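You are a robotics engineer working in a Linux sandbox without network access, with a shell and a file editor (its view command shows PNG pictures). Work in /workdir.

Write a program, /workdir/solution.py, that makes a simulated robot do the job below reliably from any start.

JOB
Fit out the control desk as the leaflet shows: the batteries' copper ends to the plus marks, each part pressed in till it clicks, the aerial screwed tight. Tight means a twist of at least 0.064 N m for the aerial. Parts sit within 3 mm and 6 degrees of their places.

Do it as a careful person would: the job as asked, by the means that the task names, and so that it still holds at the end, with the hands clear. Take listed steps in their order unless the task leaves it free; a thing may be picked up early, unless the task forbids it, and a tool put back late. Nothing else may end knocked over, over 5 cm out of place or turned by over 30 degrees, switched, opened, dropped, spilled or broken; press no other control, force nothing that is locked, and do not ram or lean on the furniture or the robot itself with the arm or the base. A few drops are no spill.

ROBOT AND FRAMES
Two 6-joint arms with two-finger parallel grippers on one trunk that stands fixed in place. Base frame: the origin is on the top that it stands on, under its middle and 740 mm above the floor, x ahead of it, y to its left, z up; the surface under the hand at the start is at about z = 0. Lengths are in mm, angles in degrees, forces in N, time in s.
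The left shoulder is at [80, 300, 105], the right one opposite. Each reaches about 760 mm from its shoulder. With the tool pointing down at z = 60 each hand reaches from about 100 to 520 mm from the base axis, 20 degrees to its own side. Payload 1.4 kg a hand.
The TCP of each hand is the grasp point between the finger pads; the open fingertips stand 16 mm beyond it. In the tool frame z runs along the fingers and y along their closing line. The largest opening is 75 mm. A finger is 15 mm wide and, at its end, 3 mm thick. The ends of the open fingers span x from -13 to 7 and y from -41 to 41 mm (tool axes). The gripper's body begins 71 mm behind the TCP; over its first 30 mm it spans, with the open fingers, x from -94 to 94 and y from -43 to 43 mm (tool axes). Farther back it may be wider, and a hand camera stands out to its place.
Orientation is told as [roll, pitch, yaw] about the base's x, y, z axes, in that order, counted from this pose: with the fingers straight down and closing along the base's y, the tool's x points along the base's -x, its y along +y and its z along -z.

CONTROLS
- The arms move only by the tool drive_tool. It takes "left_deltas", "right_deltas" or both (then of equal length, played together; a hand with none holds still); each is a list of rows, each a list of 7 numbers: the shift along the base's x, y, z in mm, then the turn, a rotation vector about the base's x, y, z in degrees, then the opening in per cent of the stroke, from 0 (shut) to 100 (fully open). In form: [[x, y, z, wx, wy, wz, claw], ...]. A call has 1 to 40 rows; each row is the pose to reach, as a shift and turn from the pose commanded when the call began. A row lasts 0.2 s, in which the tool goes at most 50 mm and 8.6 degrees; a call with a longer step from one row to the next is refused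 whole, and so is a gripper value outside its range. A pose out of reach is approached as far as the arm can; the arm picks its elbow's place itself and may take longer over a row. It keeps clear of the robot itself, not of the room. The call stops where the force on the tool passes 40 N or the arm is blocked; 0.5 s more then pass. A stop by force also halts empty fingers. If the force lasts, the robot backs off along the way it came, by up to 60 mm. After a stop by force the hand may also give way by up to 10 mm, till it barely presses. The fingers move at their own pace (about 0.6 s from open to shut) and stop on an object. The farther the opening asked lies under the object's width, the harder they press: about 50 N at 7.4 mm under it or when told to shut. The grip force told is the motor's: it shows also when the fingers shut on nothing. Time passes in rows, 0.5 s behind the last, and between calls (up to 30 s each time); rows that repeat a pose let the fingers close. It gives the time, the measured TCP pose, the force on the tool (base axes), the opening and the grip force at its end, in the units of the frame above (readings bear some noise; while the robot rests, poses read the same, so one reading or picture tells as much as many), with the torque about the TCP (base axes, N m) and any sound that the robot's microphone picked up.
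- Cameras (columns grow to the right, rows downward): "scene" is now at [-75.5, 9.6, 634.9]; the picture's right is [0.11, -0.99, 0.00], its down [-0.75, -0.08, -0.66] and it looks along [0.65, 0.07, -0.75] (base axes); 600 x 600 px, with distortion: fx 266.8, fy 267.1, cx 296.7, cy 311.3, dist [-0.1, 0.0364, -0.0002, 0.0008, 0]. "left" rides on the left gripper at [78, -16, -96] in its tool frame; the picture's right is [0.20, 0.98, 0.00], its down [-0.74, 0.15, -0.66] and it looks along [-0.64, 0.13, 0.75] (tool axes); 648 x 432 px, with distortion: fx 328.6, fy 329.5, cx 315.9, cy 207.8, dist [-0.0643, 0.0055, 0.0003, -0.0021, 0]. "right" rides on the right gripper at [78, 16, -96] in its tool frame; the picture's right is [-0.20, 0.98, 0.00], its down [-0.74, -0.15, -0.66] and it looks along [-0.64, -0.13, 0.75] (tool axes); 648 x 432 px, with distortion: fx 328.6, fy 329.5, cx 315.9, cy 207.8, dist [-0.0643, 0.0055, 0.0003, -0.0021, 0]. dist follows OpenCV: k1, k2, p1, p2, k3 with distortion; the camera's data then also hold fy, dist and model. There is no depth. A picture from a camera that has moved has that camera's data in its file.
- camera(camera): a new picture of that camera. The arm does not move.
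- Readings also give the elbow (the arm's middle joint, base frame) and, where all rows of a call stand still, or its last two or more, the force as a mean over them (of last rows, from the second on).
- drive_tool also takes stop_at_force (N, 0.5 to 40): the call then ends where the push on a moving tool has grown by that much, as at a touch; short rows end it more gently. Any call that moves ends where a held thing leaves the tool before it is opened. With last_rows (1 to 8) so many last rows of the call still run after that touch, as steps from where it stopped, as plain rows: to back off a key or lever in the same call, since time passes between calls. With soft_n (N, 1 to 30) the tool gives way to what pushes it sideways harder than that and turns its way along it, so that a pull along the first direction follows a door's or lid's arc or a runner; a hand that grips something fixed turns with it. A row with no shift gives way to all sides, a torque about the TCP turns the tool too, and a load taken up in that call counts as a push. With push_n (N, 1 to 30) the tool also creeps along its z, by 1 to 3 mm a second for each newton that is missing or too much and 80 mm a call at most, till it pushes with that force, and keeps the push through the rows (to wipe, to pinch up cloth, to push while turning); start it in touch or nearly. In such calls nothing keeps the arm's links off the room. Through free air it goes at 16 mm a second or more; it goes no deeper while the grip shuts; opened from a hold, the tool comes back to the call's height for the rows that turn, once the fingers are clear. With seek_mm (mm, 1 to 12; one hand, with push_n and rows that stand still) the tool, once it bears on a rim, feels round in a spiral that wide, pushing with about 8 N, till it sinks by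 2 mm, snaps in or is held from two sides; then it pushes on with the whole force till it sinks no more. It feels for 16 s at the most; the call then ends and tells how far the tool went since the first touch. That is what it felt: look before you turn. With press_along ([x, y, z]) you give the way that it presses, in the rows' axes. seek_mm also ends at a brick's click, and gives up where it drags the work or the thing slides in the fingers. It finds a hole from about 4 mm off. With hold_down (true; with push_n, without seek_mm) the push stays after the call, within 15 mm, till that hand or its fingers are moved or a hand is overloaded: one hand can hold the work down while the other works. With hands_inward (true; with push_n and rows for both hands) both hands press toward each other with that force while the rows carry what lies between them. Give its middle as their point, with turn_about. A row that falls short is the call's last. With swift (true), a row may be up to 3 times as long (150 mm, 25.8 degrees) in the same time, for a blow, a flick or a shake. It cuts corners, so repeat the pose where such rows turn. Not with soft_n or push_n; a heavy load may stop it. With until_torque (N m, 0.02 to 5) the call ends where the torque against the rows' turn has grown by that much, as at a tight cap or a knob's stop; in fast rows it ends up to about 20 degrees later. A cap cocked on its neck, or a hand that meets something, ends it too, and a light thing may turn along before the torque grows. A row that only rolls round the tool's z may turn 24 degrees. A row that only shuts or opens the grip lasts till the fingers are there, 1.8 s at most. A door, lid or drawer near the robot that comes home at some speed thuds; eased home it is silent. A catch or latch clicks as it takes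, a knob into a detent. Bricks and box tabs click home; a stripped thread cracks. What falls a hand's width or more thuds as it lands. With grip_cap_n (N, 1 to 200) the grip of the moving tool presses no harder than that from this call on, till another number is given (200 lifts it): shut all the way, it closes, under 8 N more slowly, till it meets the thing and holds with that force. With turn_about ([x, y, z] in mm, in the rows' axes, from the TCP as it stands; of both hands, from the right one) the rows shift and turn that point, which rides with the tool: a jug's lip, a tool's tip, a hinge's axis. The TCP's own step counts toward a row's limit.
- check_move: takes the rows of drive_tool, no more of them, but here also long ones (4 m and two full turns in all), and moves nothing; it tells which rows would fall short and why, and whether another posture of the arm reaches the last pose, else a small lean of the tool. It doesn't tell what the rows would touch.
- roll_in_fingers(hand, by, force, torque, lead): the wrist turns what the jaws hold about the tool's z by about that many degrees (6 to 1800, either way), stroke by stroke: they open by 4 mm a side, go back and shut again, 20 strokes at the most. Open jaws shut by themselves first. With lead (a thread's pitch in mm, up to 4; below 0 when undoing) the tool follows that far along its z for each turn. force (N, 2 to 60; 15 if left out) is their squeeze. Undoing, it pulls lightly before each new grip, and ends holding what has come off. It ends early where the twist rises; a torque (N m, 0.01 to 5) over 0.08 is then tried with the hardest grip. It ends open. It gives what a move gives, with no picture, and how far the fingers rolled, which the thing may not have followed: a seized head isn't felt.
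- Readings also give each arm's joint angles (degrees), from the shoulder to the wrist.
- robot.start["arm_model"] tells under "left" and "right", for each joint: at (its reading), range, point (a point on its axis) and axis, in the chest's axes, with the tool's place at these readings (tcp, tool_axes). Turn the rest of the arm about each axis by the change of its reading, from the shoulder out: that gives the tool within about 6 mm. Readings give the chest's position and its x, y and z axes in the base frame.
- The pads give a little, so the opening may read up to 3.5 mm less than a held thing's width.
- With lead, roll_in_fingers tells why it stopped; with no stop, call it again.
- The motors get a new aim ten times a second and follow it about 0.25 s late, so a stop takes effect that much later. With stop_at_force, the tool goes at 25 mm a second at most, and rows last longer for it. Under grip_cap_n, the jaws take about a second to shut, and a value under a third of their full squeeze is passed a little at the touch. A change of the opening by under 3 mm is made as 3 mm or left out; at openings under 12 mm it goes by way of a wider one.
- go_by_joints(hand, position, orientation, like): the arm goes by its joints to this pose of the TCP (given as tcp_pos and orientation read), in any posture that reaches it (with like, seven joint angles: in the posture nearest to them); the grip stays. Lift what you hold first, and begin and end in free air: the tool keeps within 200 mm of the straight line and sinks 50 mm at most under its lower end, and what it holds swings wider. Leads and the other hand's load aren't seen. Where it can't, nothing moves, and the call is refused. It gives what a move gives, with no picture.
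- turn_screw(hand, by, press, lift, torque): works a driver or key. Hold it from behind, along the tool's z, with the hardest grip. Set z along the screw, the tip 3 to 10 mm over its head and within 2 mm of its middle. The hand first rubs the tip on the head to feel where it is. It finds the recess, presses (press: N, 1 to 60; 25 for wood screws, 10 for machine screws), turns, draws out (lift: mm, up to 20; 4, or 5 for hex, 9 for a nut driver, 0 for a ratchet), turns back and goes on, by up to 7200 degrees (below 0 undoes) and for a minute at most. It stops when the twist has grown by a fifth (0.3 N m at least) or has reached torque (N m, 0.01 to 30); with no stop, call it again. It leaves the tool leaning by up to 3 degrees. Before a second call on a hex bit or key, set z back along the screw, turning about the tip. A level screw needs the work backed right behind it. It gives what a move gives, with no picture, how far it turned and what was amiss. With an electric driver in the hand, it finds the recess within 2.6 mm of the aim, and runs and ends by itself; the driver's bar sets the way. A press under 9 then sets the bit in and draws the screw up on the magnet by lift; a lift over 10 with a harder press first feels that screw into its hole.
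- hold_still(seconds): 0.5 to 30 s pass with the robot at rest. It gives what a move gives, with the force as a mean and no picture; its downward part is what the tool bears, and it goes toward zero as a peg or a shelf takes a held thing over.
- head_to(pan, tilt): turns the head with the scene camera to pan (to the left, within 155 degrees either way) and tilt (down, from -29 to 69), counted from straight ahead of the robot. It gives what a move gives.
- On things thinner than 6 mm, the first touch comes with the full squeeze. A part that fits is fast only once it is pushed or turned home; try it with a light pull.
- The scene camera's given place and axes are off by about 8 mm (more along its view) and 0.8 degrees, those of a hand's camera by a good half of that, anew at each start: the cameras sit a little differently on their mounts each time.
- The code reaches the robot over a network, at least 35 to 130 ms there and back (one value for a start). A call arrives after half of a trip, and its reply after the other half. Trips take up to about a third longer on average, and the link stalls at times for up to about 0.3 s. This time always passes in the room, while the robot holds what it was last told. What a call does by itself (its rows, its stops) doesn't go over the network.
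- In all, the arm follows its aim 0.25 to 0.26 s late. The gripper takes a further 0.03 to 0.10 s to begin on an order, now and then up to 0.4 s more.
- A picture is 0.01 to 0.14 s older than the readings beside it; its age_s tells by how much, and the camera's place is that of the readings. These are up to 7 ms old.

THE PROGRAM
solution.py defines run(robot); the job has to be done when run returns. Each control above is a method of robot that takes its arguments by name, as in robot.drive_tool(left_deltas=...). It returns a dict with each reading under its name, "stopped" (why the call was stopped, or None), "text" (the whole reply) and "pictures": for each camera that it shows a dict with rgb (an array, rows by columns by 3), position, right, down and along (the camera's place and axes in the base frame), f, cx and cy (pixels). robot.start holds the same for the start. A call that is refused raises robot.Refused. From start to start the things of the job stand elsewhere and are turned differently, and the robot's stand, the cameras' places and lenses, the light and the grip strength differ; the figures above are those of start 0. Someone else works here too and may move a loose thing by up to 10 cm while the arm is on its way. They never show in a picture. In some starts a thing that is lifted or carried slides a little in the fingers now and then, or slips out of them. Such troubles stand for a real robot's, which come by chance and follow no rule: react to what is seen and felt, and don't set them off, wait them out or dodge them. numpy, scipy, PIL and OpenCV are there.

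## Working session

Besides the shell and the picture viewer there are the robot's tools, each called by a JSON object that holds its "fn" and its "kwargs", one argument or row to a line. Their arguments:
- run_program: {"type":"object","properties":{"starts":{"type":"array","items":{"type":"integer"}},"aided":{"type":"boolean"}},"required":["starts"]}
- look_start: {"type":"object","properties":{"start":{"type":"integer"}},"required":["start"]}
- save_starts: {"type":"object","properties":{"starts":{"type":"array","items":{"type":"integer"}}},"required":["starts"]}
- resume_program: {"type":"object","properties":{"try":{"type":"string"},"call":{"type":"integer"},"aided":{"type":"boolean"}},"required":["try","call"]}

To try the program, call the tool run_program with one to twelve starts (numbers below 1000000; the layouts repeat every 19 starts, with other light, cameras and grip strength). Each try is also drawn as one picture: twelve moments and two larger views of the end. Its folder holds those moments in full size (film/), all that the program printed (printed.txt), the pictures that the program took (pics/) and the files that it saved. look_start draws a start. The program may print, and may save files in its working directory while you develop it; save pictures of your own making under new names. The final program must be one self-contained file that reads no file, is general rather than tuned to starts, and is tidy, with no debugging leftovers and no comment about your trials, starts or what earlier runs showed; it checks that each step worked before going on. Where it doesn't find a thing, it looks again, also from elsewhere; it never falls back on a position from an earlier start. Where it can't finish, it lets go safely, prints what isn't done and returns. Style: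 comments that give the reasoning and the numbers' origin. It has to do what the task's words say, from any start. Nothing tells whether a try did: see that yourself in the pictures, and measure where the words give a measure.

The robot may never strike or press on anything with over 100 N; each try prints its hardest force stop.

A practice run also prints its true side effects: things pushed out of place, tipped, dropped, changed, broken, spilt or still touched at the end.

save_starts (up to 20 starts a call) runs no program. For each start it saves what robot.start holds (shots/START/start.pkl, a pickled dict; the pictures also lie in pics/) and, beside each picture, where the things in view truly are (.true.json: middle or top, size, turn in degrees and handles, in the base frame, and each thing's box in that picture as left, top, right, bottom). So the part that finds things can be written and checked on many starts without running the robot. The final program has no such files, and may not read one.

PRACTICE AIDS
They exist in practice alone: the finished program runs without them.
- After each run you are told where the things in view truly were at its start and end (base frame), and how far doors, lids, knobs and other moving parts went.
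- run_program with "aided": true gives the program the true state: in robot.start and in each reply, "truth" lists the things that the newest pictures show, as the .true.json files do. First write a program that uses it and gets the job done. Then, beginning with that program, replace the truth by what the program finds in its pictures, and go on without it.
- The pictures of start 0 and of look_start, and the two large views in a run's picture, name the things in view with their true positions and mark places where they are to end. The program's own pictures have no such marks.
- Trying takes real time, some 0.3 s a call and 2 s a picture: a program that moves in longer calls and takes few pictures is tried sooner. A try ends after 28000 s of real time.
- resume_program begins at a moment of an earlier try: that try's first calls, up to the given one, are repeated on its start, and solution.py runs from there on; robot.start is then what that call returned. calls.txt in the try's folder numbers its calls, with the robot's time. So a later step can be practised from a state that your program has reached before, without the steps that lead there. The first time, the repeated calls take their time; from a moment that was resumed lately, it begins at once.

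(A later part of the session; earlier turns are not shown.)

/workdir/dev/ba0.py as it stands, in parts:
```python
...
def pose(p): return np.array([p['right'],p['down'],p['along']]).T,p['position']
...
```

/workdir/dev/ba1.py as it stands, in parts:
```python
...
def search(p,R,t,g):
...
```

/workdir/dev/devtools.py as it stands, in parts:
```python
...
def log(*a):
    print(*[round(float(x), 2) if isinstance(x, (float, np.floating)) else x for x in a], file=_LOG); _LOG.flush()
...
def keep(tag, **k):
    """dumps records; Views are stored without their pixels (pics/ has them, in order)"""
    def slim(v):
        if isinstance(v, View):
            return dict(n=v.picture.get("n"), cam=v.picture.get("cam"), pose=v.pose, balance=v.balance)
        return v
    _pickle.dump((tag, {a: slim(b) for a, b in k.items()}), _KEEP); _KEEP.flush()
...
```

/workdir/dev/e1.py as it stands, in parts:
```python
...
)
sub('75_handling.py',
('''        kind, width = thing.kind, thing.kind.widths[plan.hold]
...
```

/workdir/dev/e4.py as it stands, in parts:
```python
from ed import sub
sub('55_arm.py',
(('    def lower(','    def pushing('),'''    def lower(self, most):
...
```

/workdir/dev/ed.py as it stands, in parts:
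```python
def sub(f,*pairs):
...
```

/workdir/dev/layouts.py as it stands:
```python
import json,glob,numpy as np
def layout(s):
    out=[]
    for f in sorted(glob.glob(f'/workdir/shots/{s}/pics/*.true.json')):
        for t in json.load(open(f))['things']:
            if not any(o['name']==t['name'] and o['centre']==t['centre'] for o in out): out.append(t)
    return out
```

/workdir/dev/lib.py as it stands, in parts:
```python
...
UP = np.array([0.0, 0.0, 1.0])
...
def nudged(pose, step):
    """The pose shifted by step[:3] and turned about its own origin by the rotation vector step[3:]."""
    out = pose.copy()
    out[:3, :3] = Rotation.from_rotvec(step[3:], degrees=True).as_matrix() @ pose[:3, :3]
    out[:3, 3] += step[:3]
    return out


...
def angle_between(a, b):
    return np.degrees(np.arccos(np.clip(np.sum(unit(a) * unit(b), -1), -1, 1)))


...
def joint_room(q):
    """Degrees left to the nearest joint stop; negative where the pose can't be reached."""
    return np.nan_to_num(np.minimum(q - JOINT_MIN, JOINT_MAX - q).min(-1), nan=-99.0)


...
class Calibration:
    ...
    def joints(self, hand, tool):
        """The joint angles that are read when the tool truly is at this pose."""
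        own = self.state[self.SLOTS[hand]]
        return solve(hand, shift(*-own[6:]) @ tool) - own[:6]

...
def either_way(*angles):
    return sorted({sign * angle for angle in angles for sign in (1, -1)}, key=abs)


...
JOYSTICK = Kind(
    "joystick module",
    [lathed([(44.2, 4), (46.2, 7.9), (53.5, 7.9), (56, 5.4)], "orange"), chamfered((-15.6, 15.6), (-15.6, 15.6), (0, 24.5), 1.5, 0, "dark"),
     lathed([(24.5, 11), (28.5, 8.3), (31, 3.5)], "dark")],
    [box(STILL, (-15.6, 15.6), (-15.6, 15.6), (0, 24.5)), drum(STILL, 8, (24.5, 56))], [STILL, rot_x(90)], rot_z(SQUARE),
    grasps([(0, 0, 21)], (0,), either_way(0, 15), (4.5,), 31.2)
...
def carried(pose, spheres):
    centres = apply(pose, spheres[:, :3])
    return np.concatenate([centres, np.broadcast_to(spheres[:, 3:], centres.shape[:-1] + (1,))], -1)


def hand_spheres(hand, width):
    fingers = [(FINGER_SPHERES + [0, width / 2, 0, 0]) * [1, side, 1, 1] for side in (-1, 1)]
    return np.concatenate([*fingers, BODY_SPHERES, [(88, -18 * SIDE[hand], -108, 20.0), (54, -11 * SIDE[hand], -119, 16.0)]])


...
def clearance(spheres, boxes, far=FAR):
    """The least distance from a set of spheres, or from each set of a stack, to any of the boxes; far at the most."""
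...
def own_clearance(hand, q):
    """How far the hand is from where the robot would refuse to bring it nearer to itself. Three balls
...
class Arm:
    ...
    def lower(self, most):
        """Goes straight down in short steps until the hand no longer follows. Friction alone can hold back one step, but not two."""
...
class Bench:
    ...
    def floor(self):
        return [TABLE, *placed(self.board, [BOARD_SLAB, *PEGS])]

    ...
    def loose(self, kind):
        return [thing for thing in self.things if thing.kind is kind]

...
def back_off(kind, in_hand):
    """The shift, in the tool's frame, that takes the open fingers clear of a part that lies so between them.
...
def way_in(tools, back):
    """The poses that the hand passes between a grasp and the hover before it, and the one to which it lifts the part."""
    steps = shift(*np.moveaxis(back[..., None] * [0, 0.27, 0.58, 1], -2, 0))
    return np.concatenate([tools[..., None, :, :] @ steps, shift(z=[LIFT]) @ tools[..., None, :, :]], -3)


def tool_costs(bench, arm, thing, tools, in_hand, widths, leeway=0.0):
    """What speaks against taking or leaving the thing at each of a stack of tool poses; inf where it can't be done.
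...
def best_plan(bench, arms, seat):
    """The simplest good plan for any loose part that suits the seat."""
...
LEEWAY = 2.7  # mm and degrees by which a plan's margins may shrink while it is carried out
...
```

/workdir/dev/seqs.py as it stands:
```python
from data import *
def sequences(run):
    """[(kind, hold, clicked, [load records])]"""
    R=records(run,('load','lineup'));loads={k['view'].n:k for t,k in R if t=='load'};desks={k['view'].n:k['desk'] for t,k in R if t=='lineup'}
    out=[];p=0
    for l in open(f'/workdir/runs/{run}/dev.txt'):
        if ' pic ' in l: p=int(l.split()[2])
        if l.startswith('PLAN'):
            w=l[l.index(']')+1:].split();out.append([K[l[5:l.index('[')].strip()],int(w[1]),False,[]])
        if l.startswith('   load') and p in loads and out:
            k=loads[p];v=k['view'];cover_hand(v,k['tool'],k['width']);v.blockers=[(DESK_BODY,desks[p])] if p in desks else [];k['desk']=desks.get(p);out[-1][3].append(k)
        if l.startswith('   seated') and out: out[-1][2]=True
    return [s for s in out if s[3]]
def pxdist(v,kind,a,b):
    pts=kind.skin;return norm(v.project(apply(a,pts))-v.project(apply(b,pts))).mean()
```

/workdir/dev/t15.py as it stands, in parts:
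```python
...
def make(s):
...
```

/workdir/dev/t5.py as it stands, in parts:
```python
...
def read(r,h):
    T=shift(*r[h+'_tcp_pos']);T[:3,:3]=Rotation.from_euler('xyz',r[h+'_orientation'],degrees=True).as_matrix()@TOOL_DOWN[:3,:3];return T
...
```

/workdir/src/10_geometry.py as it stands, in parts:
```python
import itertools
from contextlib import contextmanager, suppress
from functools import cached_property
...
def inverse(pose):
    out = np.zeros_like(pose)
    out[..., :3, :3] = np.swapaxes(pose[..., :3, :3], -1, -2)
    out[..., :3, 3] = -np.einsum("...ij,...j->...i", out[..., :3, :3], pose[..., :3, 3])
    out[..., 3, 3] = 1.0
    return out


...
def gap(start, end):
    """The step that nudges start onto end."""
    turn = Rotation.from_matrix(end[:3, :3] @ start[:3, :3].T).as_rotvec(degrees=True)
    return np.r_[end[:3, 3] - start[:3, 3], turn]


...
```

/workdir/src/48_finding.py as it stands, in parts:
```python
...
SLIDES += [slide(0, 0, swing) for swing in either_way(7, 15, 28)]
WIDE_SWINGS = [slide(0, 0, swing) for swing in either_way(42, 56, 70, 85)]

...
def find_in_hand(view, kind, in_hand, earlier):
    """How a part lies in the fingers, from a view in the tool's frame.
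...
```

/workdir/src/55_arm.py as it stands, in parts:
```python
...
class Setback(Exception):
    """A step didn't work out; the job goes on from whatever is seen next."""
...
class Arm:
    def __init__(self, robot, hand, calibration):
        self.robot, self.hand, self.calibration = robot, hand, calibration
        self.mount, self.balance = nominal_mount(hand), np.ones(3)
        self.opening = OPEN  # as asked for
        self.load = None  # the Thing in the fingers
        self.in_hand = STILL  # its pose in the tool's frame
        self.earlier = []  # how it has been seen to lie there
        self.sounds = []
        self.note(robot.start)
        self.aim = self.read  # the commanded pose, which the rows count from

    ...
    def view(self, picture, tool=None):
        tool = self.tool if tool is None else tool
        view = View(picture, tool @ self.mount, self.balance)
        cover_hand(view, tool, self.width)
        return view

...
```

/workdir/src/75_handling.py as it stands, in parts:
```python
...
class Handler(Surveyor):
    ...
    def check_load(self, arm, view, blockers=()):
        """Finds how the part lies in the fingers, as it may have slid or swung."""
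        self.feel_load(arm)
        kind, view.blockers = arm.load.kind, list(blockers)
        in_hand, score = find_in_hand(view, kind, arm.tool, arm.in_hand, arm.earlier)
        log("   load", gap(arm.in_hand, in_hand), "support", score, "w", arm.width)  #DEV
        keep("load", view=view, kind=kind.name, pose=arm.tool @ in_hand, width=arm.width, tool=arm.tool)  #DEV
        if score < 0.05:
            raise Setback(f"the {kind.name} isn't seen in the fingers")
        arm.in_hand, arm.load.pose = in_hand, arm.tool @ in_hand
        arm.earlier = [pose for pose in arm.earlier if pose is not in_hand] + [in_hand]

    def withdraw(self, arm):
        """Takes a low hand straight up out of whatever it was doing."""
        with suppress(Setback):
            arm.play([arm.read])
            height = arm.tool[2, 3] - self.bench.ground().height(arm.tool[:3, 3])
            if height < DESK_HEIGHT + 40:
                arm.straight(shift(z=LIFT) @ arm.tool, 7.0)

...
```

```bash
cd /workdir; cat src/25_colours.py src/30_vision.py; cat dev/devtools.py dev/build.py dev/lg.sh dev/cl.sh dev/seg.sh dev/ed.py
```

```text
# ---------------------------------------------------------------------------
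# Colours, after a white balance on the desk's top. Hue is what glints and shadows
# change least, so most colours are a band of hue and a least saturation.
# ---------------------------------------------------------------------------

COLOURS = {  # middle hue, half width, saturation from which it begins to count, and counts fully
    "copper": (27, 9, 0.42, 0.58), "orange": (20, 10, 0.30, 0.48), "gold": (46, 9, 0.36, 0.48),
    "red": (356, 13, 0.25, 0.45), "green": (135, 35, 0.18, 0.35), "blue": (222, 18, 0.36, 0.50),
    "mat": (213, 25, 0.10, 0.18)}


def neutralising(pixels):
    """The gains that make these pixels' middle colour grey."""
    logs = np.log(pixels.reshape(-1, 3) + 4.0)
    return np.exp(np.median(logs[:, 1:2] - logs, 0))


def likeness(rgb, colour):
    """0..1: how much white-balanced pixels look like one of the things' colours."""
    hsv = cv2.cvtColor(np.ascontiguousarray(rgb, np.float32).reshape(1, -1, 3), cv2.COLOR_RGB2HSV)
    hue, saturation, value = np.moveaxis(hsv.reshape(rgb.shape), -1, 0)
    if colour == "dark":
        return ramp(value, 0.52, 0.30) * ramp(saturation, 0.50, 0.30)
    if colour == "pale":
        return ramp(saturation, 0.24, 0.14) * ramp(value, 0.45, 0.6)
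    if colour == "slate":  # the cover: the mat's hue at about half its saturation, or a glint
        return ramp(saturation, 0.28, 0.20) * ramp(rgb[..., 2] - rgb[..., 0], -0.03, 0.03) * ramp(value, 0.25, 0.40)
    middle, half, faint, full = COLOURS[colour]
    return ramp(abs((hue - middle + 180) % 360 - 180), half + 5, half - 2) * ramp(saturation, faint, full) * ramp(value, 0.06, 0.14)


# ---------------------------------------------------------------------------
# Pictures, and fitting a model's edges to them
# ---------------------------------------------------------------------------


class View:
    """One picture with its lens, the camera's best known pose and what is known to block it."""

    def __init__(self, picture, pose=None, balance=(1.0, 1.0, 1.0)):
        self.picture = picture
        self.told = np.eye(4)
        self.told[:3] = np.array([picture[k] for k in ("right", "down", "along", "position")]).T
        self.told[:3, :3] = Rotation.from_matrix(self.told[:3, :3]).as_matrix()
        self.pose = self.told if pose is None else pose
        self.balance = np.array(balance, np.float32)
        self.size = np.array(picture["rgb"].shape[1::-1])
        self.focal = np.array([picture["f"], picture.get("fy", picture["f"])])
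        self.centre = np.array([picture["cx"], picture["cy"]])
        self.distortion = np.array(picture.get("dist", np.zeros(5)), float)
        self.blocked = np.zeros(self.size[::-1], np.uint8)  # pixels covered by the hand
        self.blockers = []  # (solids, pose) of other things in the way
        self.likenesses = {}

    @property
    def eye(self):
        return self.pose[:3, 3]

    @cached_property
    def rgb(self):
        """White-balanced, slightly smoothed against grain, and scaled so that the picture's light parts are 1."""
        rgb = cv2.GaussianBlur(self.picture["rgb"].astype(np.float32), (0, 0), 0.7) * self.balance
        return rgb / np.float32(np.percentile(rgb[::8, ::8].max(2), 80))

    def like(self, colour):
        if colour not in self.likenesses:
            self.likenesses[colour] = likeness(self.rgb, colour)
        return self.likenesses[colour]

    def project(self, points):
        local = (points - self.eye) @ self.pose[:3, :3]
        depth = np.maximum(local[..., 2], 1.0)
        x, y = local[..., 0] / depth, local[..., 1] / depth
        k1, k2, p1, p2, k3 = self.distortion
        r = np.minimum(x * x + y * y, 3.0)  # the polynomial only holds a little way past the corners
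        radial = 1 + r * (k1 + r * (k2 + r * k3))
        return np.stack([x * radial + 2 * p1 * x * y + p2 * (r + 2 * x * x),
                         y * radial + 2 * p2 * x * y + p1 * (r + 2 * y * y)], -1) * self.focal + self.centre

    def rays(self, pixels):
        lens = np.array([[self.focal[0], 0, self.centre[0]], [0, self.focal[1], self.centre[1]], [0, 0, 1]])
        flat = cv2.undistortPoints(np.array(pixels, float).reshape(-1, 1, 2), lens, self.distortion)[:, 0]
        return unit(np.c_[flat, np.ones(len(flat))] @ self.pose[:3, :3].T)

    def on_plane(self, pixels, z):
        """Where the pixels' rays meet the level plane at height z."""
        rays = self.rays(pixels)
        return self.eye + rays * ((z - self.eye[2]) / np.minimum(rays[:, 2], -1e-3))[:, None]

    def lookup(self, image, pixels):
        """The image's values at the nearest pixels."""
        index = np.clip(pixels + 0.5, 0, self.size - 1).astype(np.intp)
        return image[index[..., 1], index[..., 0]]

    def shows(self, pixels):
        """Which pixels lie in the picture and aren't covered by the hand."""
        return ((pixels > 3) & (pixels < self.size - 4)).all(-1) & (self.lookup(self.blocked, pixels) == 0)

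    def sees(self, points):
        """Which points are in the picture with nothing known in the way."""
        shown = self.shows(self.project(points))
        for solids, where in self.blockers:
            shown[shown] = ~hidden_by(solids, where, points[shown], self.eye, 0.0)
        return shown

    def cover(self, solids, pose, margin):
        """Marks the solids' outline, grown by margin pixels, as blocked."""
        mask = np.zeros_like(self.blocked)
        for solid in solids:
            outline = self.project(apply(pose, np.r_[solid.corners, solid.samples[::4, 0]]))
            cv2.fillConvexPoly(mask, cv2.convexHull(np.clip(outline, -2000, 2000).round().astype(np.int32)), 1)
        self.blocked |= cv2.dilate(mask, np.ones((2 * margin + 1,) * 2, np.uint8))

    def edges_of(self, model, pose):
        """The model's edges that should show here: world points, pixels, outward normals and colours."""
        edges = model.edges(apply(inverse(pose), [self.eye])[0])
        points = apply(pose, edges.points)
        pixels = self.project(points)
        along = self.project(apply(pose, edges.points + 0.1 * edges.along)) - pixels
        outward = self.project(apply(pose, edges.points + 0.1 * edges.outward)) - pixels
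        normals = unit(along[:, ::-1] * [1, -1])
        normals *= np.where(np.sum(normals * outward, 1) < 0, -1, 1)[:, None]
        shown = self.sees(points)
        return points[shown], pixels[shown], normals[shown], edges.colours[shown]

    def nearest_edges(self, pixels, normals, colours, reach):
        """Along each normal, the offset in pixels to the likeliest edge within reach, and how clear it is."""
        offsets = np.arange(-reach - 2.0, reach + 2.01, 0.5)
        line = pixels[:, None] + normals[:, None] * offsets[:, None]
        sideways = (normals[:, ::-1] * [1, -1])[:, None]
        profile = sum(cv2.remap(self.rgb, (line + k * sideways).astype(np.float32), None, cv2.INTER_LINEAR,
                                borderMode=cv2.BORDER_REPLICATE) for k in (-1.2, 0, 1.2)) / 3
        change = norm(profile[:, 5:-3] - profile[:, 3:-5])
        contrast = change / np.sqrt(profile[:, 4:-4].mean(2) + 0.05)
        offsets, rank = offsets[4:-4], np.sqrt(contrast)
        for colour in set(colours):
            chosen = colours == colour
            rank[chosen] *= edge_likeness(profile[chosen, :-8], profile[chosen, 8:], colour)
        peak = (change[:, 1:-1] >= change[:, :-2]) & (change[:, 1:-1] >= change[:, 2:])
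        best = 1 + np.argmax(rank[:, 1:-1] * peak * np.exp(-0.7 * (offsets[1:-1] / reach) ** 2), 1)
        row = np.arange(len(best))
        a, b, c = change[row, best - 1], change[row, best], change[row, best + 1]
        found = offsets[best] + np.clip(0.25 * (a - c) / np.minimum(a - 2 * b + c, -1e-6), -0.25, 0.25)
        clear = ramp(rank[row, best], 0.10, 0.20) * peak[row, best - 1]
        return found, clear * self.shows(pixels + normals * found[:, None])


def ramp(value, zero, one):
    return np.clip((value - zero) / (one - zero), 0, 1)


def edge_likeness(inside, outside, colour):
    """How well the colours on the two sides of an edge suit the rim of a thing of this colour."""
    if colour in ("any", "slate"):
        return 1.0
    if colour == "darker":
        return 0.3 + 0.7 * (outside.sum(-1) > inside.sum(-1))
    if colour == "dark":
        return 0.3 + 0.7 * (outside.max(-1) > inside.max(-1)) * ramp(inside.max(-1), 0.8, 0.45)
    own, other = likeness(inside, colour), likeness(outside, colour)
    return 0.3 + 0.7 * ramp(own - other, 0.0, 0.5)


class Fit:
    """A fitted pose, the share and the number of its edge points that were found, and its certainty."""

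    def __init__(self, pose, share=0.0, count=0.0, information=None):
        self.pose, self.share, self.count, self.information = pose, share, count, information
        self.score, self.view = share, None


EDGE_NOISE = 0.8  # px; more than the scatter, as neighbouring edge points err alike


def fit(model, pose, views, spread, reaches=(6, 3, 2), prior=None):
    """Moves the model until its edges lie on the pictures' edges (robust Gauss-Newton).

    spread: how far the pose may stray from the prior (the starting pose if left out), either
    six standard deviations (shift, turn; base axes) or an information matrix.
    """
    prior = pose if prior is None else prior
    trust = np.diag(1.0 / np.square(spread)) if np.ndim(spread) == 1 else spread
    result = Fit(pose)
    for reach in reaches:
        slopes, misses, weights = [], [], []
        for view in views:
            points, pixels, normals, colours = view.edges_of(model, pose)
            if len(points) == 0:
                continue
            found, clear = view.nearest_edges(pixels, normals, colours, reach)
            slope = np.stack([np.sum((view.project(points + 0.1 * axis) - pixels) * normals, 1) / 0.1
                              for axis in np.eye(3)], 1)
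            slopes.append(np.c_[slope, np.radians(np.cross(points - pose[:3, 3], slope))])
            misses.append(found)
            weights.append(clear)
        if not slopes:
            return Fit(pose)
        slopes, misses, clear = np.concatenate(slopes), np.concatenate(misses), np.concatenate(weights)
        step, pull = np.zeros(6), trust @ gap(pose, prior)
        for scale in np.array([1.0, 0.6, 0.4, 0.25, 0.25]) * reach:
            weights = clear / (1 + ((misses - slopes @ step) / scale) ** 2) ** 2 / EDGE_NOISE**2
            information = slopes.T @ (slopes * weights[:, None])
            step = np.linalg.solve(information + trust, slopes.T @ (weights * misses) + pull)
        pose = nudged(pose, step)
        count = np.sum(clear * ramp(abs(misses - slopes @ step), 1.2, 0.6))
        result = Fit(pose, count / len(clear), count, information)
    return result


def edge_field(view, blur):
    """At each pixel a vector across the edge there, of nearly unit length where the edge is clear."""
    grey = cv2.GaussianBlur(np.sqrt(view.rgb.mean(2)), (0, 0), blur)
    slope = np.dstack([cv2.Sobel(grey, -1, 1, 0), cv2.Sobel(grey, -1, 0, 1)])
    return slope / (norm(slope)[..., None] + 0.08 / blur)


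def edge_scores(view, field, pixels, normals):
    """For stacks of edge pixels: how strongly the picture has edges there that run the same way."""
    return (np.sum(view.lookup(field, pixels) * normals, -1) ** 2 * view.shows(pixels)).sum(-1)


def match_plan(view, image, frame, extent, template, yaws):
    """Slides a template (weights as a function of x and y) over the image as seen from straight above.

    frame: the level plane that is searched; extent: the ranges of its x and y. Gives the best pose and its score.
    """
    step = 4.0
    x, y = np.meshgrid(*[np.arange(*span, step) for span in extent], indexing="ij")
    points = apply(frame, np.c_[x.ravel(), y.ravel(), np.zeros(x.size)])
    plan = (view.lookup(image, view.project(points)) * view.sees(points)).reshape(x.shape).astype(np.float32)
    reach = np.arange(-(len(x) // 2), len(x) // 2 + 1) * step
    around = np.c_[(*grid(reach, reach), np.zeros(len(reach) ** 2))]
    found = []
    for yaw in yaws:
        weights = template(apply(rot_z(-yaw), around)[:, :2]).reshape(len(reach), -1).astype(np.float32)
        match = cv2.filter2D(plan, -1, weights / weights.clip(0).sum(), borderType=cv2.BORDER_CONSTANT)
        found.append((match.max(), x.flat[match.argmax()], y.flat[match.argmax()], yaw))
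    score, x, y, yaw = max(found)
    return frame @ shift(x, y) @ rot_z(yaw), score
import pickle as _pickle, time as _time, json as _json
np.set_printoptions(precision=1, suppress=True, linewidth=220)
_LOG = open("dev.txt", "w")
def log(*a):
    print(*[round(float(x), 2) if isinstance(x, (float, np.floating)) else x for x in a], file=_LOG); _LOG.flush()
_KEEP = open("keep.pkl", "wb")
def keep(tag, **k):
    """dumps records; Views are stored without their pixels (pics/ has them, in order)"""
    def slim(v):
        if isinstance(v, View):
            return dict(n=v.picture.get("n"), cam=v.picture.get("cam"), pose=v.pose, balance=v.balance)
        return v
    _pickle.dump((tag, {a: slim(b) for a, b in k.items()}), _KEEP); _KEEP.flush()
class Spy:
    def __init__(s, robot):
        s.r = robot; s.start = robot.start; s.Refused = robot.Refused; s.n = 0; s.pics = 0; s.truth = list(robot.start.get("truth", [])); s.t = 0
    def __getattr__(s, name):
        def call(**k):
            r = getattr(s.r, name)(**k); s.n += 1
            if "truth" in r: s.truth = r["truth"]
            if name == "camera":
                s.pics += 1; r["pictures"][k["camera"]].update(n=s.pics, cam=k["camera"]); log(f"  #{s.n} pic {s.pics} {k['camera']}"); return r
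            h = k.get("hand") or ("left" if "left_deltas" in k else "right" if "right_deltas" in k else s.__dict__.get("h", "left")); s.h = h
            extra = [l for l in r["text"].split("\n") if not l.startswith(("left_", "right_", "time", "chest", "head", "left joints", "right joints")) and l.strip()]
            s.t = r.get("time", s.t)
            log(f"  #{s.n} {name[:5]} {h[0]}", *[f"{len(b)}r {np.round(b[-1], 1)}" if "deltas" in a else f"{a}={b}" for a, b in k.items() if a != "hand"], "t", r.get("time"),
                *[np.array(r[h + "_" + a]) for a in ("tcp_pos", "orientation", "wrist_force", "gripper_width")] if "time" in r else [], *(["!!"] + extra if extra else []))
            return r
        return call
"""build.py [--final] [extra files]: concatenates src/*.py (+ extras) into solution.py; without args writes dev/lib.py only"""
import sys,glob,re
args=sys.argv[1:]
final='--final' in args
src=''.join(open(f).read() for f in sorted(glob.glob('/workdir/src/*.py')))
open('/workdir/dev/lib.py','w').write(src)
if final:
    src=''.join(l for l in src.splitlines(True) if '#DEV' not in l)
    open('/workdir/solution.py','w').write(src)
elif args:
    open('/workdir/solution.py','w').write(src+'\n\n'+open('/workdir/dev/devtools.py').read()+''.join('\n\n'+open(f).read() for f in args if f!='-'))
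#!/bin/bash
# lg.sh RUN [from-regex] : compact log
sed -n "/${2:-PLAN}/,\$p" /workdir/runs/$1/dev.txt | sed 's/ !! stops so far: [0-9]*\(, the hardest at [0-9]* N\)\?$//' | grep -v "^  #.* pic \|ease miss\|^   aim\|^   desk" | awk '!/^  #/ || /!!/' | cut -c1-${W:-170} | uniq
#!/bin/bash
# cl.sh RUN from to : very compact log
/workdir/dev/lg.sh $1 "$2" | sed "1!{/$3/,\$d}" | grep -v "load \[0. 0. 0. 0. 0. 0.\]\|found\|hover\|down\|doubt\|every row is in" | sed 's/support//; s/^ *//; s/drive.*!!//; s/stops so far: [0-9]*//' | cut -c1-100 | paste -sd'|' | sed 's/|PLAN/\nPLAN/g; s/|chance/ c/g; s/  */ /g'
#!/bin/bash
# seg.sh RUN pattern before after
grep -F -m1 -B${3:-8} -A${4:-2} -- "$2" /workdir/runs/$1/dev.txt | sed 's/ !! stops so far.*$//' | grep -v " pic " | cut -c1-${W:-200}; echo
def sub(f,*pairs):
    s=open('/workdir/src/'+f).read()
    for a,b in pairs:
        if isinstance(a,tuple):
            i=s.index(a[0]);j=s.index(a[1],i) if a[1] else len(s);s=s[:i]+b+s[j:]
        else:
            assert s.count(a)==1,(f,a,s.count(a));s=s.replace(a,b)
    open('/workdir/src/'+f,'w').write(s)
```

View /workdir/v/a.png

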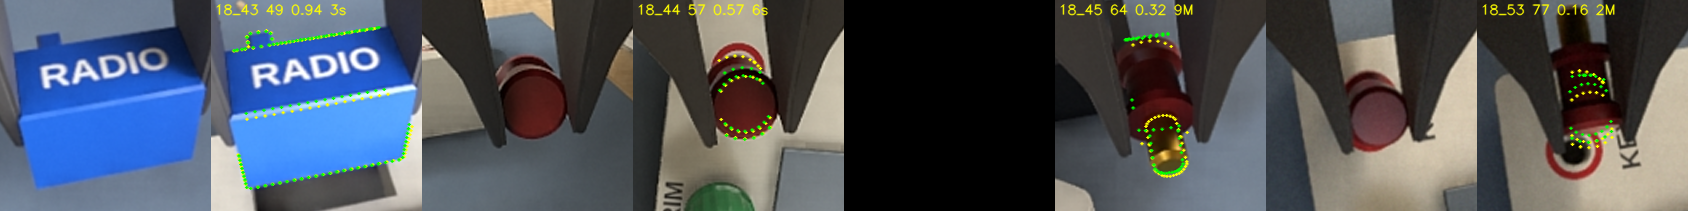

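```bash
cd /workdir; cat dev/t34.py; ls runs | tail -15
```

```text
# replay the in-hand estimates with the present lib; lists and shows changes
from seqs import *
import lib,copy
from multiprocessing import Pool
def local(k):
    v=copy.copy(k['view']);B=inverse(k['tool']);v.pose=B@v.pose;v.blockers=[(s,B@w) for s,w in v.blockers];return v
def one(run):
    res=[]
    for kind,hold,ok,L in sequences(run):
        if kind is AERIAL and run<'017': continue
        if len(sys.argv)>2 and not kind.name.startswith(tuple(sys.argv[2].split(','))): continue
        H=OLD[kind.name] if run<'019' else kind.holds
        if run<'018' and kind is BATTERY: pass
        ih=inverse(H[hold]);earlier=[];prev=None
        for k in L[:14]:
            v=local(k);new,sc,moved=find_in_hand(v,kind,ih,earlier)
            mm=norm(apply(new,kind.skin)-apply(ih,kind.skin)).mean();rec=inverse(k['tool'])@k['pose']
            im=None
            if mm>(2.5 if earlier else 4.5) or sc<0.2:
                c=apply(new,[kind.middle if kind is not AERIAL else (0,0,15)])[0];px=[v.edges_of(kind.shape,p)[1] for p in(ih,new)]
                im=crop(v,c,66,1.6,[(px[0],(0,255,255)),(px[1],(0,255,0))],f'{run[1:].replace("start","")} {v.n} {sc:.2f} {mm:.0f}{"M" if moved else "s"}')
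                im=np.hstack([crop(prev,c,66,1.6) if prev else im*0,im])
            res.append((kind.name,sc,mm,moved,bool(earlier),im,run,v.n,gap(ih,new)))
            ih=new;earlier=[v] if moved else earlier+[v];prev=v
    return res
import lib018
OLD={k.name:k.holds for k in lib018.KINDS}
if __name__=='__main__':
    runs=sorted(os.path.basename(r) for a in sys.argv[1].split(',') for r in glob.glob(f'/workdir/runs/{a}*'))
    res=sum(Pool(2).map(one,runs,1),[]);pickle.dump(res,open('/tmp/r34.pkl','wb'))
    for n in K:
        s=np.array([r[1:5] for r in res if r[0]==n],float)
        if len(s): print(n,len(s),'support pct',np.percentile(s[:,0],[0,5,25,50]).round(2).tolist(),'first>4.5:',((s[:,3]==0)&(s[:,1]>4.5)).sum(),'moved',(s[:,2]*s[:,3]).sum(),'moved>2.5',(s[:,2]*s[:,3]*(s[:,1]>2.5)).sum(),'still>2.5',((1-s[:,2])*(s[:,1]>2.5)).sum())
    ims=[r[5] for r in res if r[5] is not None];print(len(ims))
    if ims: sheet(ims[:28],4)
017_start22
017_start23
017_start37
018_start40
018_start43
018_start44
018_start45
018_start47
018_start48
018_start49
018_start51
018_start53
018_start54
018_start55
018_start56
```

```bash
cd /workdir/dev; cat > /tmp/e.py <<'E'
from ed import sub
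sub('10_geometry.py',("import itertools\n","import copy\nimport itertools\n"))
sub('75_handling.py',(("        kind, view.blockers = arm.load.kind, list(blockers)","    def withdraw"),
'''        kind, in_tool = arm.load.kind, copy.copy(view)
        in_tool.pose, in_tool.blockers = arm.mount, [(solids, inverse(arm.tool) @ pose) for solids, pose in blockers]
        in_hand, score, moved = find_in_hand(in_tool, kind, arm.in_hand, arm.earlier)
        log("   load", gap(arm.in_hand, in_hand), "support", score, "w", arm.width, "moved" * moved)  #DEV
        keep("load", view=view, kind=kind.name, pose=arm.tool @ in_hand, width=arm.width, tool=arm.tool)  #DEV
        if score < 0.05:
            raise Setback(f"the {kind.name} isn't seen in the fingers")
        arm.in_hand, arm.load.pose = in_hand, arm.tool @ in_hand
        arm.earlier = [in_tool] if moved else [*arm.earlier, in_tool]

'''))
sub('55_arm.py',("# how it has been seen to lie there","# the views in which it lay so"))
sub('48_finding.py',("either_way(42, 56, 70, 85)]","either_way(42, 56, 70, 85, 100, 115, 130)]"))
E
python3 /tmp/e.py; cd ..; python3 dev/build.py; cd dev; (python3 t34.py 018 battery,joy,aerial > /tmp/t34.out 2>&1 &) ; cd ..; dev/cl.sh 018_start49 "PLAN joystick" "zzzz" | cut -c1-420 | tail -22
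```

```text
PLAN joystick module [317.9 283.9 24.8] left 5 109.54 True|load [-2.3 0.4 -3. -0.4 -2.7 0.3] 0.8 w 30.2|#620 check l 26r [ -16.5 -35.7 -27.3 55. -108.3 -131.2 0. ] t None !! left hand would fall s|SETBACK the arm can't get that close to itself
PLAN joystick module [385.6 271. 25.9] left 5 113.56 True|load [-1.9 0.3 -0.9 -0.2 -3.4 -0.5] 0.86 w 30.2
PLAN joystick module [384.9 271.9 25.9] left 5 113.08 True|load [-2.5 0.3 -0.9 -0.2 -4. -0.4] 0.83 w 30.2
PLAN joystick module [388.7 270.4 26.1] left 5 114.07 True|load [-3.3 0.3 -2.9 -0.3 -5.7 0.1] 0.79 w 30.2
PLAN joystick module [385.7 270.3 24.7] left 5 115.41 True|load [-0.4 0.3 -1.1 -0.7 -2.3 0.2] 0.84 w 30.2
PLAN joystick module [386.4 270.5 26. ] left 5 113.41 True|load [-2.6 0.2 -2.7 -0.1 -5.2 0.1] 0.83 w 30.2
PLAN joystick module [385.3 271.2 26.5] left 5 113.17 True|load [-2.8 0.2 -3.3 -0.3 -5.7 0.1] 0.79 w 30.2
PLAN joystick module [384.7 270.9 24.7] left 5 115.21 True|load [-1.4 0.3 -1.8 -0.3 -2. -0.1] 0.85 w 30.2
PLAN joystick module [386. 268.3 26. ] left 5 112.7 True|load [-3.3 0.2 -2.3 -0.2 -5.1 -0.1] 0.81 w 30.2
PLAN joystick module [386. 270.2 26.4] left 5 112.29 True|load [-3. 0.1 -2.4 -0. -5.1 0.2] 0.8 w 30.2
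PLAN joystick module [385.7 270.2 24.7] left 5 116.45 True|load [-1.5 0.3 -1.7 -0.3 -2.3 0.1] 0.84 w 30.2
PLAN joystick module [387.4 269.9 25.9] left 5 113.47 True|load [-3. 0.2 -2.7 -0. -5.3 -0. ] 0.8 w 30.2
PLAN joystick module [387.9 271.4 26.4] left 5 112.95 True|load [-3.8 0.3 -2.7 -0.3 -5.6 -0.1] 0.76 w 30.2
PLAN joystick module [401. 285.4 24.7] left 5 118.26 True|load [-1.1 0.3 -1.6 -0.3 -2. -0. ] 0.87 w 30.2
PLAN joystick module [403.2 284.6 25.9] left 5 113.71 True|load [-2.8 0.2 -3.1 -0.3 -5.7 0.1] 0.79 w 30.2
PLAN joystick module [385.8 270.5 24.7] left 5 118.19 True|load [-2.1 0.3 -0.9 -0.2 -2.1 -0.2] 0.83 w 30.2Traceback (most recent call last):
  File "/tmp/e.py", line 1, in <module>
    from ed import sub
ModuleNotFoundError: No module named 'ed'
```

```bash
cd /workdir; cat runs/018_start49/printed.txt | tail -5; dev/cl.sh 018_start49 "PLAN radio" "zzzz" | cut -c1-300 | tail -24; ls runs/018_start49
```

```text
arming plug: the arming plug doesn't click home
arming plug: the arming plug can't be fitted as it lies in the fingers
joystick module: the arm can't get that close to itself
Not fitted: joystick module, joystick module, aerial
t 1055.4 cpu 138 pics 180
PLAN radio module [ 301.3 -125.8 26.2] right 1 13.87 False|load [ 0.7 0. -0.3 -0.3 1.5 -0.2] 0.96 w 42.2|touch [-0. -0.2 9.5 0.5 -0.4 0. ] of 14 z 77.26 c 0.92|#307 heard: snap|seated [-0.2 -0.4 0.6 0.2 -0.5 -0. ] 0.9 0.76
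PLAN trim knob [218.5 -52. 18.5] left 2 5.03 False|load [-0.3 0. 0.7 0.4 -0.5 -0.1] 0.86 w 24.8|touch [-0.1 0.2 0.9 -0.2 0.2 0.1] of 11.5 z 70.86 c 0.97|#343 heard: snap|seated [-0.1 0.1 -0.4 -0.3 -0.3 0. ] 0.97 0.98
PLAN arming plug [ 251.3 -107.3 17.7] left 22 138.41 True|load [-0.6 0.2 -1.3 0. 6.8 0.3] 0.79 w 34.5
PLAN arming plug [424.8 285.3 17.8] left 8 40.33 False|load [ 1.7 0.1 2.5 -0.3 4.3 -0.4] 0.67 w 16.5|load [ 5. -0. 7. -0. 14.2 -0. ] 0.64 w 16.5|touch [ -1.6 -8.2 9.7 -13.3 2.7 -0.2] of 13 z 83.78 c 0.0|load [ -5. 0. -7. 0. -14.2 0. ] 0.68 w 16.5|load [ 5. -0. 7. -0. 14.2 -0. ] 0.72 w 16.5|load [ -5
PLAN arming plug [430.5 302. 18. ] left 8 52.69 False|load [ 0.4 0.2 0.4 -0.2 0.4 -0.2] 0.61 w 16.5|touch [ 0.3 -1.7 14.9 -0.7 -0.3 -0.1] of 13 z 84.94 c 0.0|load [-3.1 -0.1 -2.2 -0. -7.6 -0. ] 0.73 w 16.5|touch [ 0.6 4.6 9.2 8. -0.1 -0.4] of 13 z 80.69 c 0.0|SETBACK the arming plug can't be fitted 
PLAN arming plug [432.7 297.1 17.9] left 8 65.98 False|load [ 0.4 -0.1 1.7 -0.2 2.8 -0.4] 0.65 w 16.5|touch [-0.2 0. 7.7 -0.6 0.1 0.2] of 13 z 78.47 c 0.96|#603 heard: snap|seated [-0.3 0. 1.8 -0.2 -0.4 -0. ] 0.7 0.52
PLAN joystick module [317.9 283.9 24.8] left 5 109.54 True|load [-2.3 0.4 -3. -0.4 -2.7 0.3] 0.8 w 30.2|#620 check l 26r [ -16.5 -35.7 -27.3 55. -108.3 -131.2 0. ] t None !! left hand would fall s|SETBACK the arm can't get that close to itself
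PLAN joystick module [385.6 271. 25.9] left 5 113.56 True|load [-1.9 0.3 -0.9 -0.2 -3.4 -0.5] 0.86 w 30.2
PLAN joystick module [384.9 271.9 25.9] left 5 113.08 True|load [-2.5 0.3 -0.9 -0.2 -4. -0.4] 0.83 w 30.2
PLAN joystick module [388.7 270.4 26.1] left 5 114.07 True|load [-3.3 0.3 -2.9 -0.3 -5.7 0.1] 0.79 w 30.2
PLAN joystick module [385.7 270.3 24.7] left 5 115.41 True|load [-0.4 0.3 -1.1 -0.7 -2.3 0.2] 0.84 w 30.2
PLAN joystick module [386.4 270.5 26. ] left 5 113.41 True|load [-2.6 0.2 -2.7 -0.1 -5.2 0.1] 0.83 w 30.2
PLAN joystick module [385.3 271.2 26.5] left 5 113.17 True|load [-2.8 0.2 -3.3 -0.3 -5.7 0.1] 0.79 w 30.2
PLAN joystick module [384.7 270.9 24.7] left 5 115.21 True|load [-1.4 0.3 -1.8 -0.3 -2. -0.1] 0.85 w 30.2
PLAN joystick module [386. 268.3 26. ] left 5 112.7 True|load [-3.3 0.2 -2.3 -0.2 -5.1 -0.1] 0.81 w 30.2
PLAN joystick module [386. 270.2 26.4] left 5 112.29 True|load [-3. 0.1 -2.4 -0. -5.1 0.2] 0.8 w 30.2
PLAN joystick module [385.7 270.2 24.7] left 5 116.45 True|load [-1.5 0.3 -1.7 -0.3 -2.3 0.1] 0.84 w 30.2
PLAN joystick module [387.4 269.9 25.9] left 5 113.47 True|load [-3. 0.2 -2.7 -0. -5.3 -0. ] 0.8 w 30.2
PLAN joystick module [387.9 271.4 26.4] left 5 112.95 True|load [-3.8 0.3 -2.7 -0.3 -5.6 -0.1] 0.76 w 30.2
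PLAN joystick module [401. 285.4 24.7] left 5 118.26 True|load [-1.1 0.3 -1.6 -0.3 -2. -0. ] 0.87 w 30.2
PLAN joystick module [403.2 284.6 25.9] left 5 113.71 True|load [-2.8 0.2 -3.1 -0.3 -5.7 0.1] 0.79 w 30.2
PLAN joystick module [385.8 270.5 24.7] left 5 118.19 True|load [-2.1 0.3 -0.9 -0.2 -2.1 -0.2] 0.83 w 30.2
calls.txt
dev.txt
film
film.png
keep.pkl
pics
printed.txt
solution.py
```

```bash
cd /workdir/dev; pkill -f t34.py; PYTHONPATH=/workdir/dev python3 /tmp/e.py; cd ..; python3 dev/build.py; cd dev; (python3 t34.py 018 battery,joy,aerial > /tmp/t34.out 2>&1 &) ; cat t15.py; cat mock.py | head -60; cat seqs.py
```

```text
from data import *
from layouts import layout
import lib,time
lib.log=lambda *a:None
class Rb: pass
def truth_pose(t,G):
    k=K[t['name']];c=t['centre'];tilt=t.get('tilt',0)
    rest=k.rests[0] if k is BATTERY or tilt<45 else k.rests[1]
    p=shift(c[0],c[1],0)@rot_z(t['yaw']+90*(k is JOYSTICK and tilt>45))@rest
    return come_to_rest(k,shift(z=G.height(p[:3,3]))@p,G)
def make(s):
    st=pickle.load(open(f'../shots/{s}/start.pkl','rb'));L=layout(s);N={t['name']:t for t in L}
    b=Bench.__new__(Bench);d=N['control desk'];b.calibration=Calibration([*d['centre'][:2],d['yaw']])
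    b.board=board_of(s);t=N['control desk leaflet'];b.leaflet=shift(*t['centre'][:2],0)@rot_z(t['yaw']+90)@shift(-96.5)
    b.seats=all_seats();b.things=[];b.surveyed=True;b.failures=[];b.outline=DeskOutline();b.spilled=False;b.gone=[]
    for t in L:
        if t['name'] in K:
            th=Thing(K[t['name']]);th.pose=truth_pose(t,b.ground());th.score=1;b.things.append(th)
            if t['name']=='arming plug' and t['tilt']<45: th.pose=shift(*t['centre'][:2],10)
    r=Rb();r.start=st
    return b,[Arm(r,h,b.calibration) for h in SIDE]
if __name__=='__main__':
  for s in map(int,sys.argv[1:]):
    b,arms=make(s);out=[];t0=time.time()
    for seat in b.seats:
        o=seat.kind.name[:3]+':'
        for n in range(4):
            P=b.loose(seat.kind)
            if not P: o+='none';break
            p=best_plan(b,arms,seat)
            if p is None: o+="FAIL"+str(P[0].place[:2].round());b.things.remove(P[0]);break
            o+=f'{p.arm.hand[0]}{p.hold}/{p.cost:.0f}'
            if p.stopover is None: b.things.remove(p.thing);break
            p.thing.pose=p.stopover;o+='>'
        seat.filled=True;out.append(o)
    print(s,*out,'%.0fs'%(time.time()-t0),flush=True)
import sys,pickle,runpy,os
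sys.path.insert(0,'/workdir/dev')
import numpy as np
from lib import *
from layouts import layout
class M:
    class Refused(Exception): pass
    def __init__(s,n):
        s.start=pickle.load(open(f'/workdir/shots/{n}/start.pkl','rb'));s.start['truth']=layout(n);s.now=dict(s.start,text='');s.now.pop('pictures')
    def drive_tool(s,**k):
        for h in SIDE:
            if h+'_deltas' in k:
                rows=np.array(k[h+'_deltas']);assert len(rows)<=40
                T=shift(*s.now[h+'_tcp_pos']);T[:3,:3]=Rotation.from_euler('xyz',s.now[h+'_orientation'],degrees=True).as_matrix()@TOOL_DOWN[:3,:3]
                P=T
                for r in rows:
                    N=nudged(T,r[:6]);a,b=apart(P,N);assert a<50 and b<8.6,(a,b);P=N
                    assert joint_room(solve(h,N))>-0.5,solve(h,N)
                s.now[h+'_tcp_pos']=list(P[:3,3]);s.now[h+'_orientation']=list(Rotation.from_matrix(P[:3,:3]@TOOL_DOWN[:3,:3]).as_euler('xyz',degrees=True));s.now[h+'_gripper_width']=rows[-1,6]*.75
                s.now['time']+=0.5+0.2*len(rows)
        return dict(s.now)
    def camera(s,camera): return dict(pictures={camera:dict(s.start['pictures'][camera])},text='',stopped=None)
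    def __getattr__(s,n): return lambda **k: dict(s.now)
os.chdir('/tmp'); G=runpy.run_path('/workdir/solution.py');G['Calibration'].learn=lambda *a:0
G['run'](M(int(sys.argv[1])))
from data import *
def sequences(run):
    """[(kind, hold, clicked, [load records])]"""
    R=records(run,('load','lineup'));loads={k['view'].n:k for t,k in R if t=='load'};desks={k['view'].n:k['desk'] for t,k in R if t=='lineup'}
    out=[];p=0
    for l in open(f'/workdir/runs/{run}/dev.txt'):
        if ' pic ' in l: p=int(l.split()[2])
        if l.startswith('PLAN'):
            w=l[l.index(']')+1:].split();out.append([K[l[5:l.index('[')].strip()],int(w[1]),False,[]])
        if l.startswith('   load') and p in loads and out:
            k=loads[p];v=k['view'];cover_hand(v,k['tool'],k['width']);v.blockers=[(DESK_BODY,desks[p])] if p in desks else [];k['desk']=desks.get(p);out[-1][3].append(k)
        if l.startswith('   seated') and out: out[-1][2]=True
    return [s for s in out if s[3]]
def pxdist(v,kind,a,b):
    pts=kind.skin;return norm(v.project(apply(a,pts))-v.project(apply(b,pts))).mean()
```

```bash
cd /workdir/dev; sed -i 's/b.spilled=False;b.gone=\[\]/b.spilled=False;b.gone=[];b.leeway=0.0/' t15.py; cat > t41.py <<'E'
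from t15 import *
b,arms=make(11)
for seat in b.seats[:8]:
    seat.filled=True;b.things.remove(b.loose(seat.kind)[0])
seat=b.seats[8]
for th in b.loose(JOYSTICK): print(th.place,th.pose[2,:3])
p=best_plan(b,arms,seat);print(p.arm.hand,p.hold,p.cost,p.stopover[:3,3] if p.stopover is not None else None)
arm=p.arm;arm.load=p.thing;arm.width=30.2
for d in ([0,0,0,0,0,0],[-2,0,-1,0,-3,0],[-3,0,-3,0,-5.5,0],[3,0,3,0,5.5,0]):
    ih=nudged(p.in_hand,np.array(d,float))
    poses=p.stopover@JOYSTICK.twins;tools=poses@inverse(ih)
    print(d,tool_costs(b,arm,arm.load,tools,ih,30.2,LEEWAY).round(1))
    for t in tools:
        q=b.calibration.joints(arm.hand,way_in(t,back_off(JOYSTICK,ih)))
        sp=carried(t,hand_spheres(arm.hand,38.2))
        print('   lean %.0f'%angle_between(t[:3,2],-UP),'room',joint_room(q).round(),'own',own_clearance(arm.hand,q).min().round(),'floor',clearance(sp,b.floor()).round(1))
E
python3 t41.py
```

```text
[451.  173.   24.6] [0. 1. 0.]
[304.  286.   24.6] [0. 1. 0.]
left 5 101.84282333617429 [405. 335.   9.]
[0, 0, 0, 0, 0, 0] [ inf 55.5  inf  7. ]
   lean 40 room [-99. -99. -99. -99. -99.] own nan floor 9.6
   lean 40 room [16. 13.  9.  5.  9.] own 155.0 floor 3.6
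   lean 40 room [-54. -54. -54. -53. -54.] own 127.0 floor 1.4
   lean 40 room [27. 24. 20. 16. 20.] own 153.0 floor 3.6
[-2, 0, -1, 0, -3, 0] [ inf  inf  inf 82.1]
   lean 43 room [-99. -99. -99. -99. -99.] own nan floor 7.0
   lean 43 room [14. 11.  7.  3.  7.] own 149.0 floor -1.5
   lean 43 room [-55. -54. -54. -53. -55.] own 124.0 floor -2.7
   lean 43 room [26. 23. 19. 14. 19.] own 147.0 floor -1.5
[-3, 0, -3, 0, -5.5, 0] [inf inf inf inf]
   lean 46 room [-99. -99. -99. -99. -99.] own nan floor 2.2
   lean 46 room [13. 10.  6.  1.  6.] own 144.0 floor -6.8
   lean 46 room [-55. -54. -54. -53. -55.] own 123.0 floor -6.8
   lean 46 room [25. 22. 18. 14. 18.] own 142.0 floor -6.8
[3, 0, 3, 0, 5.5, 0] [ inf 48.5  inf  5.9]
   lean 35 room [-32. -99. -99. -99. -99.] own nan floor 10.1
   lean 35 room [18. 15. 11.  7. 11.] own 165.0 floor 10.1
   lean 35 room [-54. -54. -53. -53. -54.] own 130.0 floor 10.1
   lean 35 room [28. 25. 21. 16. 21.] own 162.0 floor 10.1
```

```bash
cd /workdir; cat /tmp/t34.out; cat > dev/t42.py <<'E'
# presses without a click: touch seen, chance, sink under press
import glob,re,sys
for f in sorted(glob.glob('/workdir/runs/01[5-9]*/dev.txt')+glob.glob('/workdir/runs/02*/dev.txt')):
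    if len(sys.argv)>1 and sys.argv[1] not in f: continue
    L=open(f).read().split('\n');kind=None
    for i,l in enumerate(L):
        if l.startswith('PLAN'): kind=l[5:l.index('[')].strip();hold=l[l.index(']')+1:].split()[1]
        if l.startswith('   chance'):
            touch=L[i-1].strip();j=i+1;zs=[];fs=[];snap=False;extra=''
            while j<len(L) and L[j].startswith('  #'):
                m=re.search(r' t [\d.]+ \[(.*?)\] \[(.*?)\] \[(.*?)\]',L[j])
                if m: zs.append(float(m[1].split()[2]));fs.append(float(m[3].split()[2]))
                if 'heard' in L[j]: snap=True
                if 'stopped' in L[j].lower() or 'short' in L[j]: extra=L[j].split('!!')[1][:60]
                j+=1
            if not snap and len(zs)>4 and kind!='aerial':
                print(f.split('/')[3][1:].replace('start',''),kind[:9],hold,re.sub(' +',' ',touch[6:touch.index('of')]),'c',l.split()[1],'maxF',max(fs),'dz',round(min(zs)-zs[0],1),extra)
E
python3 dev/t42.py | cut -c1-170
```

```text
16_19 arming pl 7 [ 2.6 1.7 10.3 0.6 -0.9 -0.2]  c 0.04 maxF 5.6 dz 0.0  stops so far: 1 stopped in row 5 (right hand): the arm was 
16_23 radio mod 1 [-0.7 -0. 10.2 -0.6 0.1 -0. ]  c 0.86 maxF 33.8 dz -14.2 
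16_31 radio mod 1 [-0.5 0.2 10.4 0.1 -3.5 0.1]  c 0.83 maxF 27.2 dz -11.3  stops so far: 1 stopped in row 4 (right hand): the arm was 
18_44 arming pl 8 [ 3. -1.2 14.3 -1. -0.7 -0.3]  c 0.01 maxF 28.3 dz -8.9  stops so far: 1 stopped in row 4 (right hand): the arm was 
18_45 joystick  0 [-0.1 -0.4 8.9 -0.3 -0.3 -0.3]  c 0.94 maxF 13.2 dz -2.7  stops so far: 2, the hardest at 40 N stopped in row 3 (left
18_47 arming pl 7 [ 0.7 -0.1 5.4 -1.9 0.2 -0.9]  c 0.95 maxF 9.1 dz 0.0  stops so far: 1 stopped in row 4 (right hand): the arm was 
18_48 joystick  2 [ 0.8 -0.1 9.8 -0. -0.4 0. ]  c 0.95 maxF 26.1 dz -15.0  stops so far: 1 stopped in row 4 (right hand): the arm was 
18_53 arming pl 8 [ 0.3 1.5 11.9 2.8 1.4 -0.3]  c 0.16 maxF 26.7 dz -25.8  stops so far: 1 stopped in row 4 (right hand): the arm was 
18_53 joystick  1 [ 0. 0. 10.2 -0.8 -0.1 -0.1]  c 0.84 maxF 33.8 dz -13.5 
18_53 joystick  1 [ 0.1 -0. 9.3 0.4 0.3 -0. ]  c 0.24 maxF 12.4 dz -3.6  stops so far: 2, the hardest at 40 N stopped in row 3 (left
18_55 joystick  0 [ 0.5 -0.1 9.8 0.1 -0.3 0.3]  c 0.88 maxF 32.8 dz -11.1  stops so far: 1, the hardest at 41 N stopped in row 3 (righ
18_55 joystick  0 [-1.7 -1.6 13.8 0.3 2. 0. ]  c 0.0 maxF 31.6 dz -6.3  stops so far: 2, the hardest at 41 N stopped in row 3 (righ
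18_55 joystick  0 [ 0.6 -0. 4.6 0.2 -0.6 -0.1]  c 0.97 maxF 33.9 dz -8.4 
18_55 joystick  0 [-0.6 -0.4 8.5 -0.4 0.9 -0.5]  c 0.94 maxF 35.1 dz -6.9 
18_55 joystick  0 [-0.3 -0.6 9. -0.9 0.5 0.1]  c 0.3 maxF 32.2 dz -7.9  stops so far: 5, the hardest at 46 N stopped in row 4 (righ
18_55 joystick  0 [ 1.7 0.9 13.3 0. 0.1 -0.1]  c 0.0 maxF 34.0 dz -4.8 
18_56 arming pl 7 [-0.4 -0. 5.5 0.4 -0.9 0.8]  c 0.96 maxF 7.3 dz 0.0  stops so far: 1 stopped in row 4 (right hand): the arm was 
18_56 joystick  1 [-0.1 0.2 8.7 0.4 -0.3 0.3]  c 0.95 maxF 35.6 dz -14.6 
18_56 joystick  1 [-0. 0.4 9.5 0.4 -0.2 -0.4]  c 0.35 maxF 29.5 dz -13.6  stops so far: 2, the hardest at 40 N stopped in row 4 (righ
18_56 joystick  1 [-0. 0.5 5.1 0.2 -0.7 0. ]  c 0.67 maxF 33.7 dz -10.8 
```

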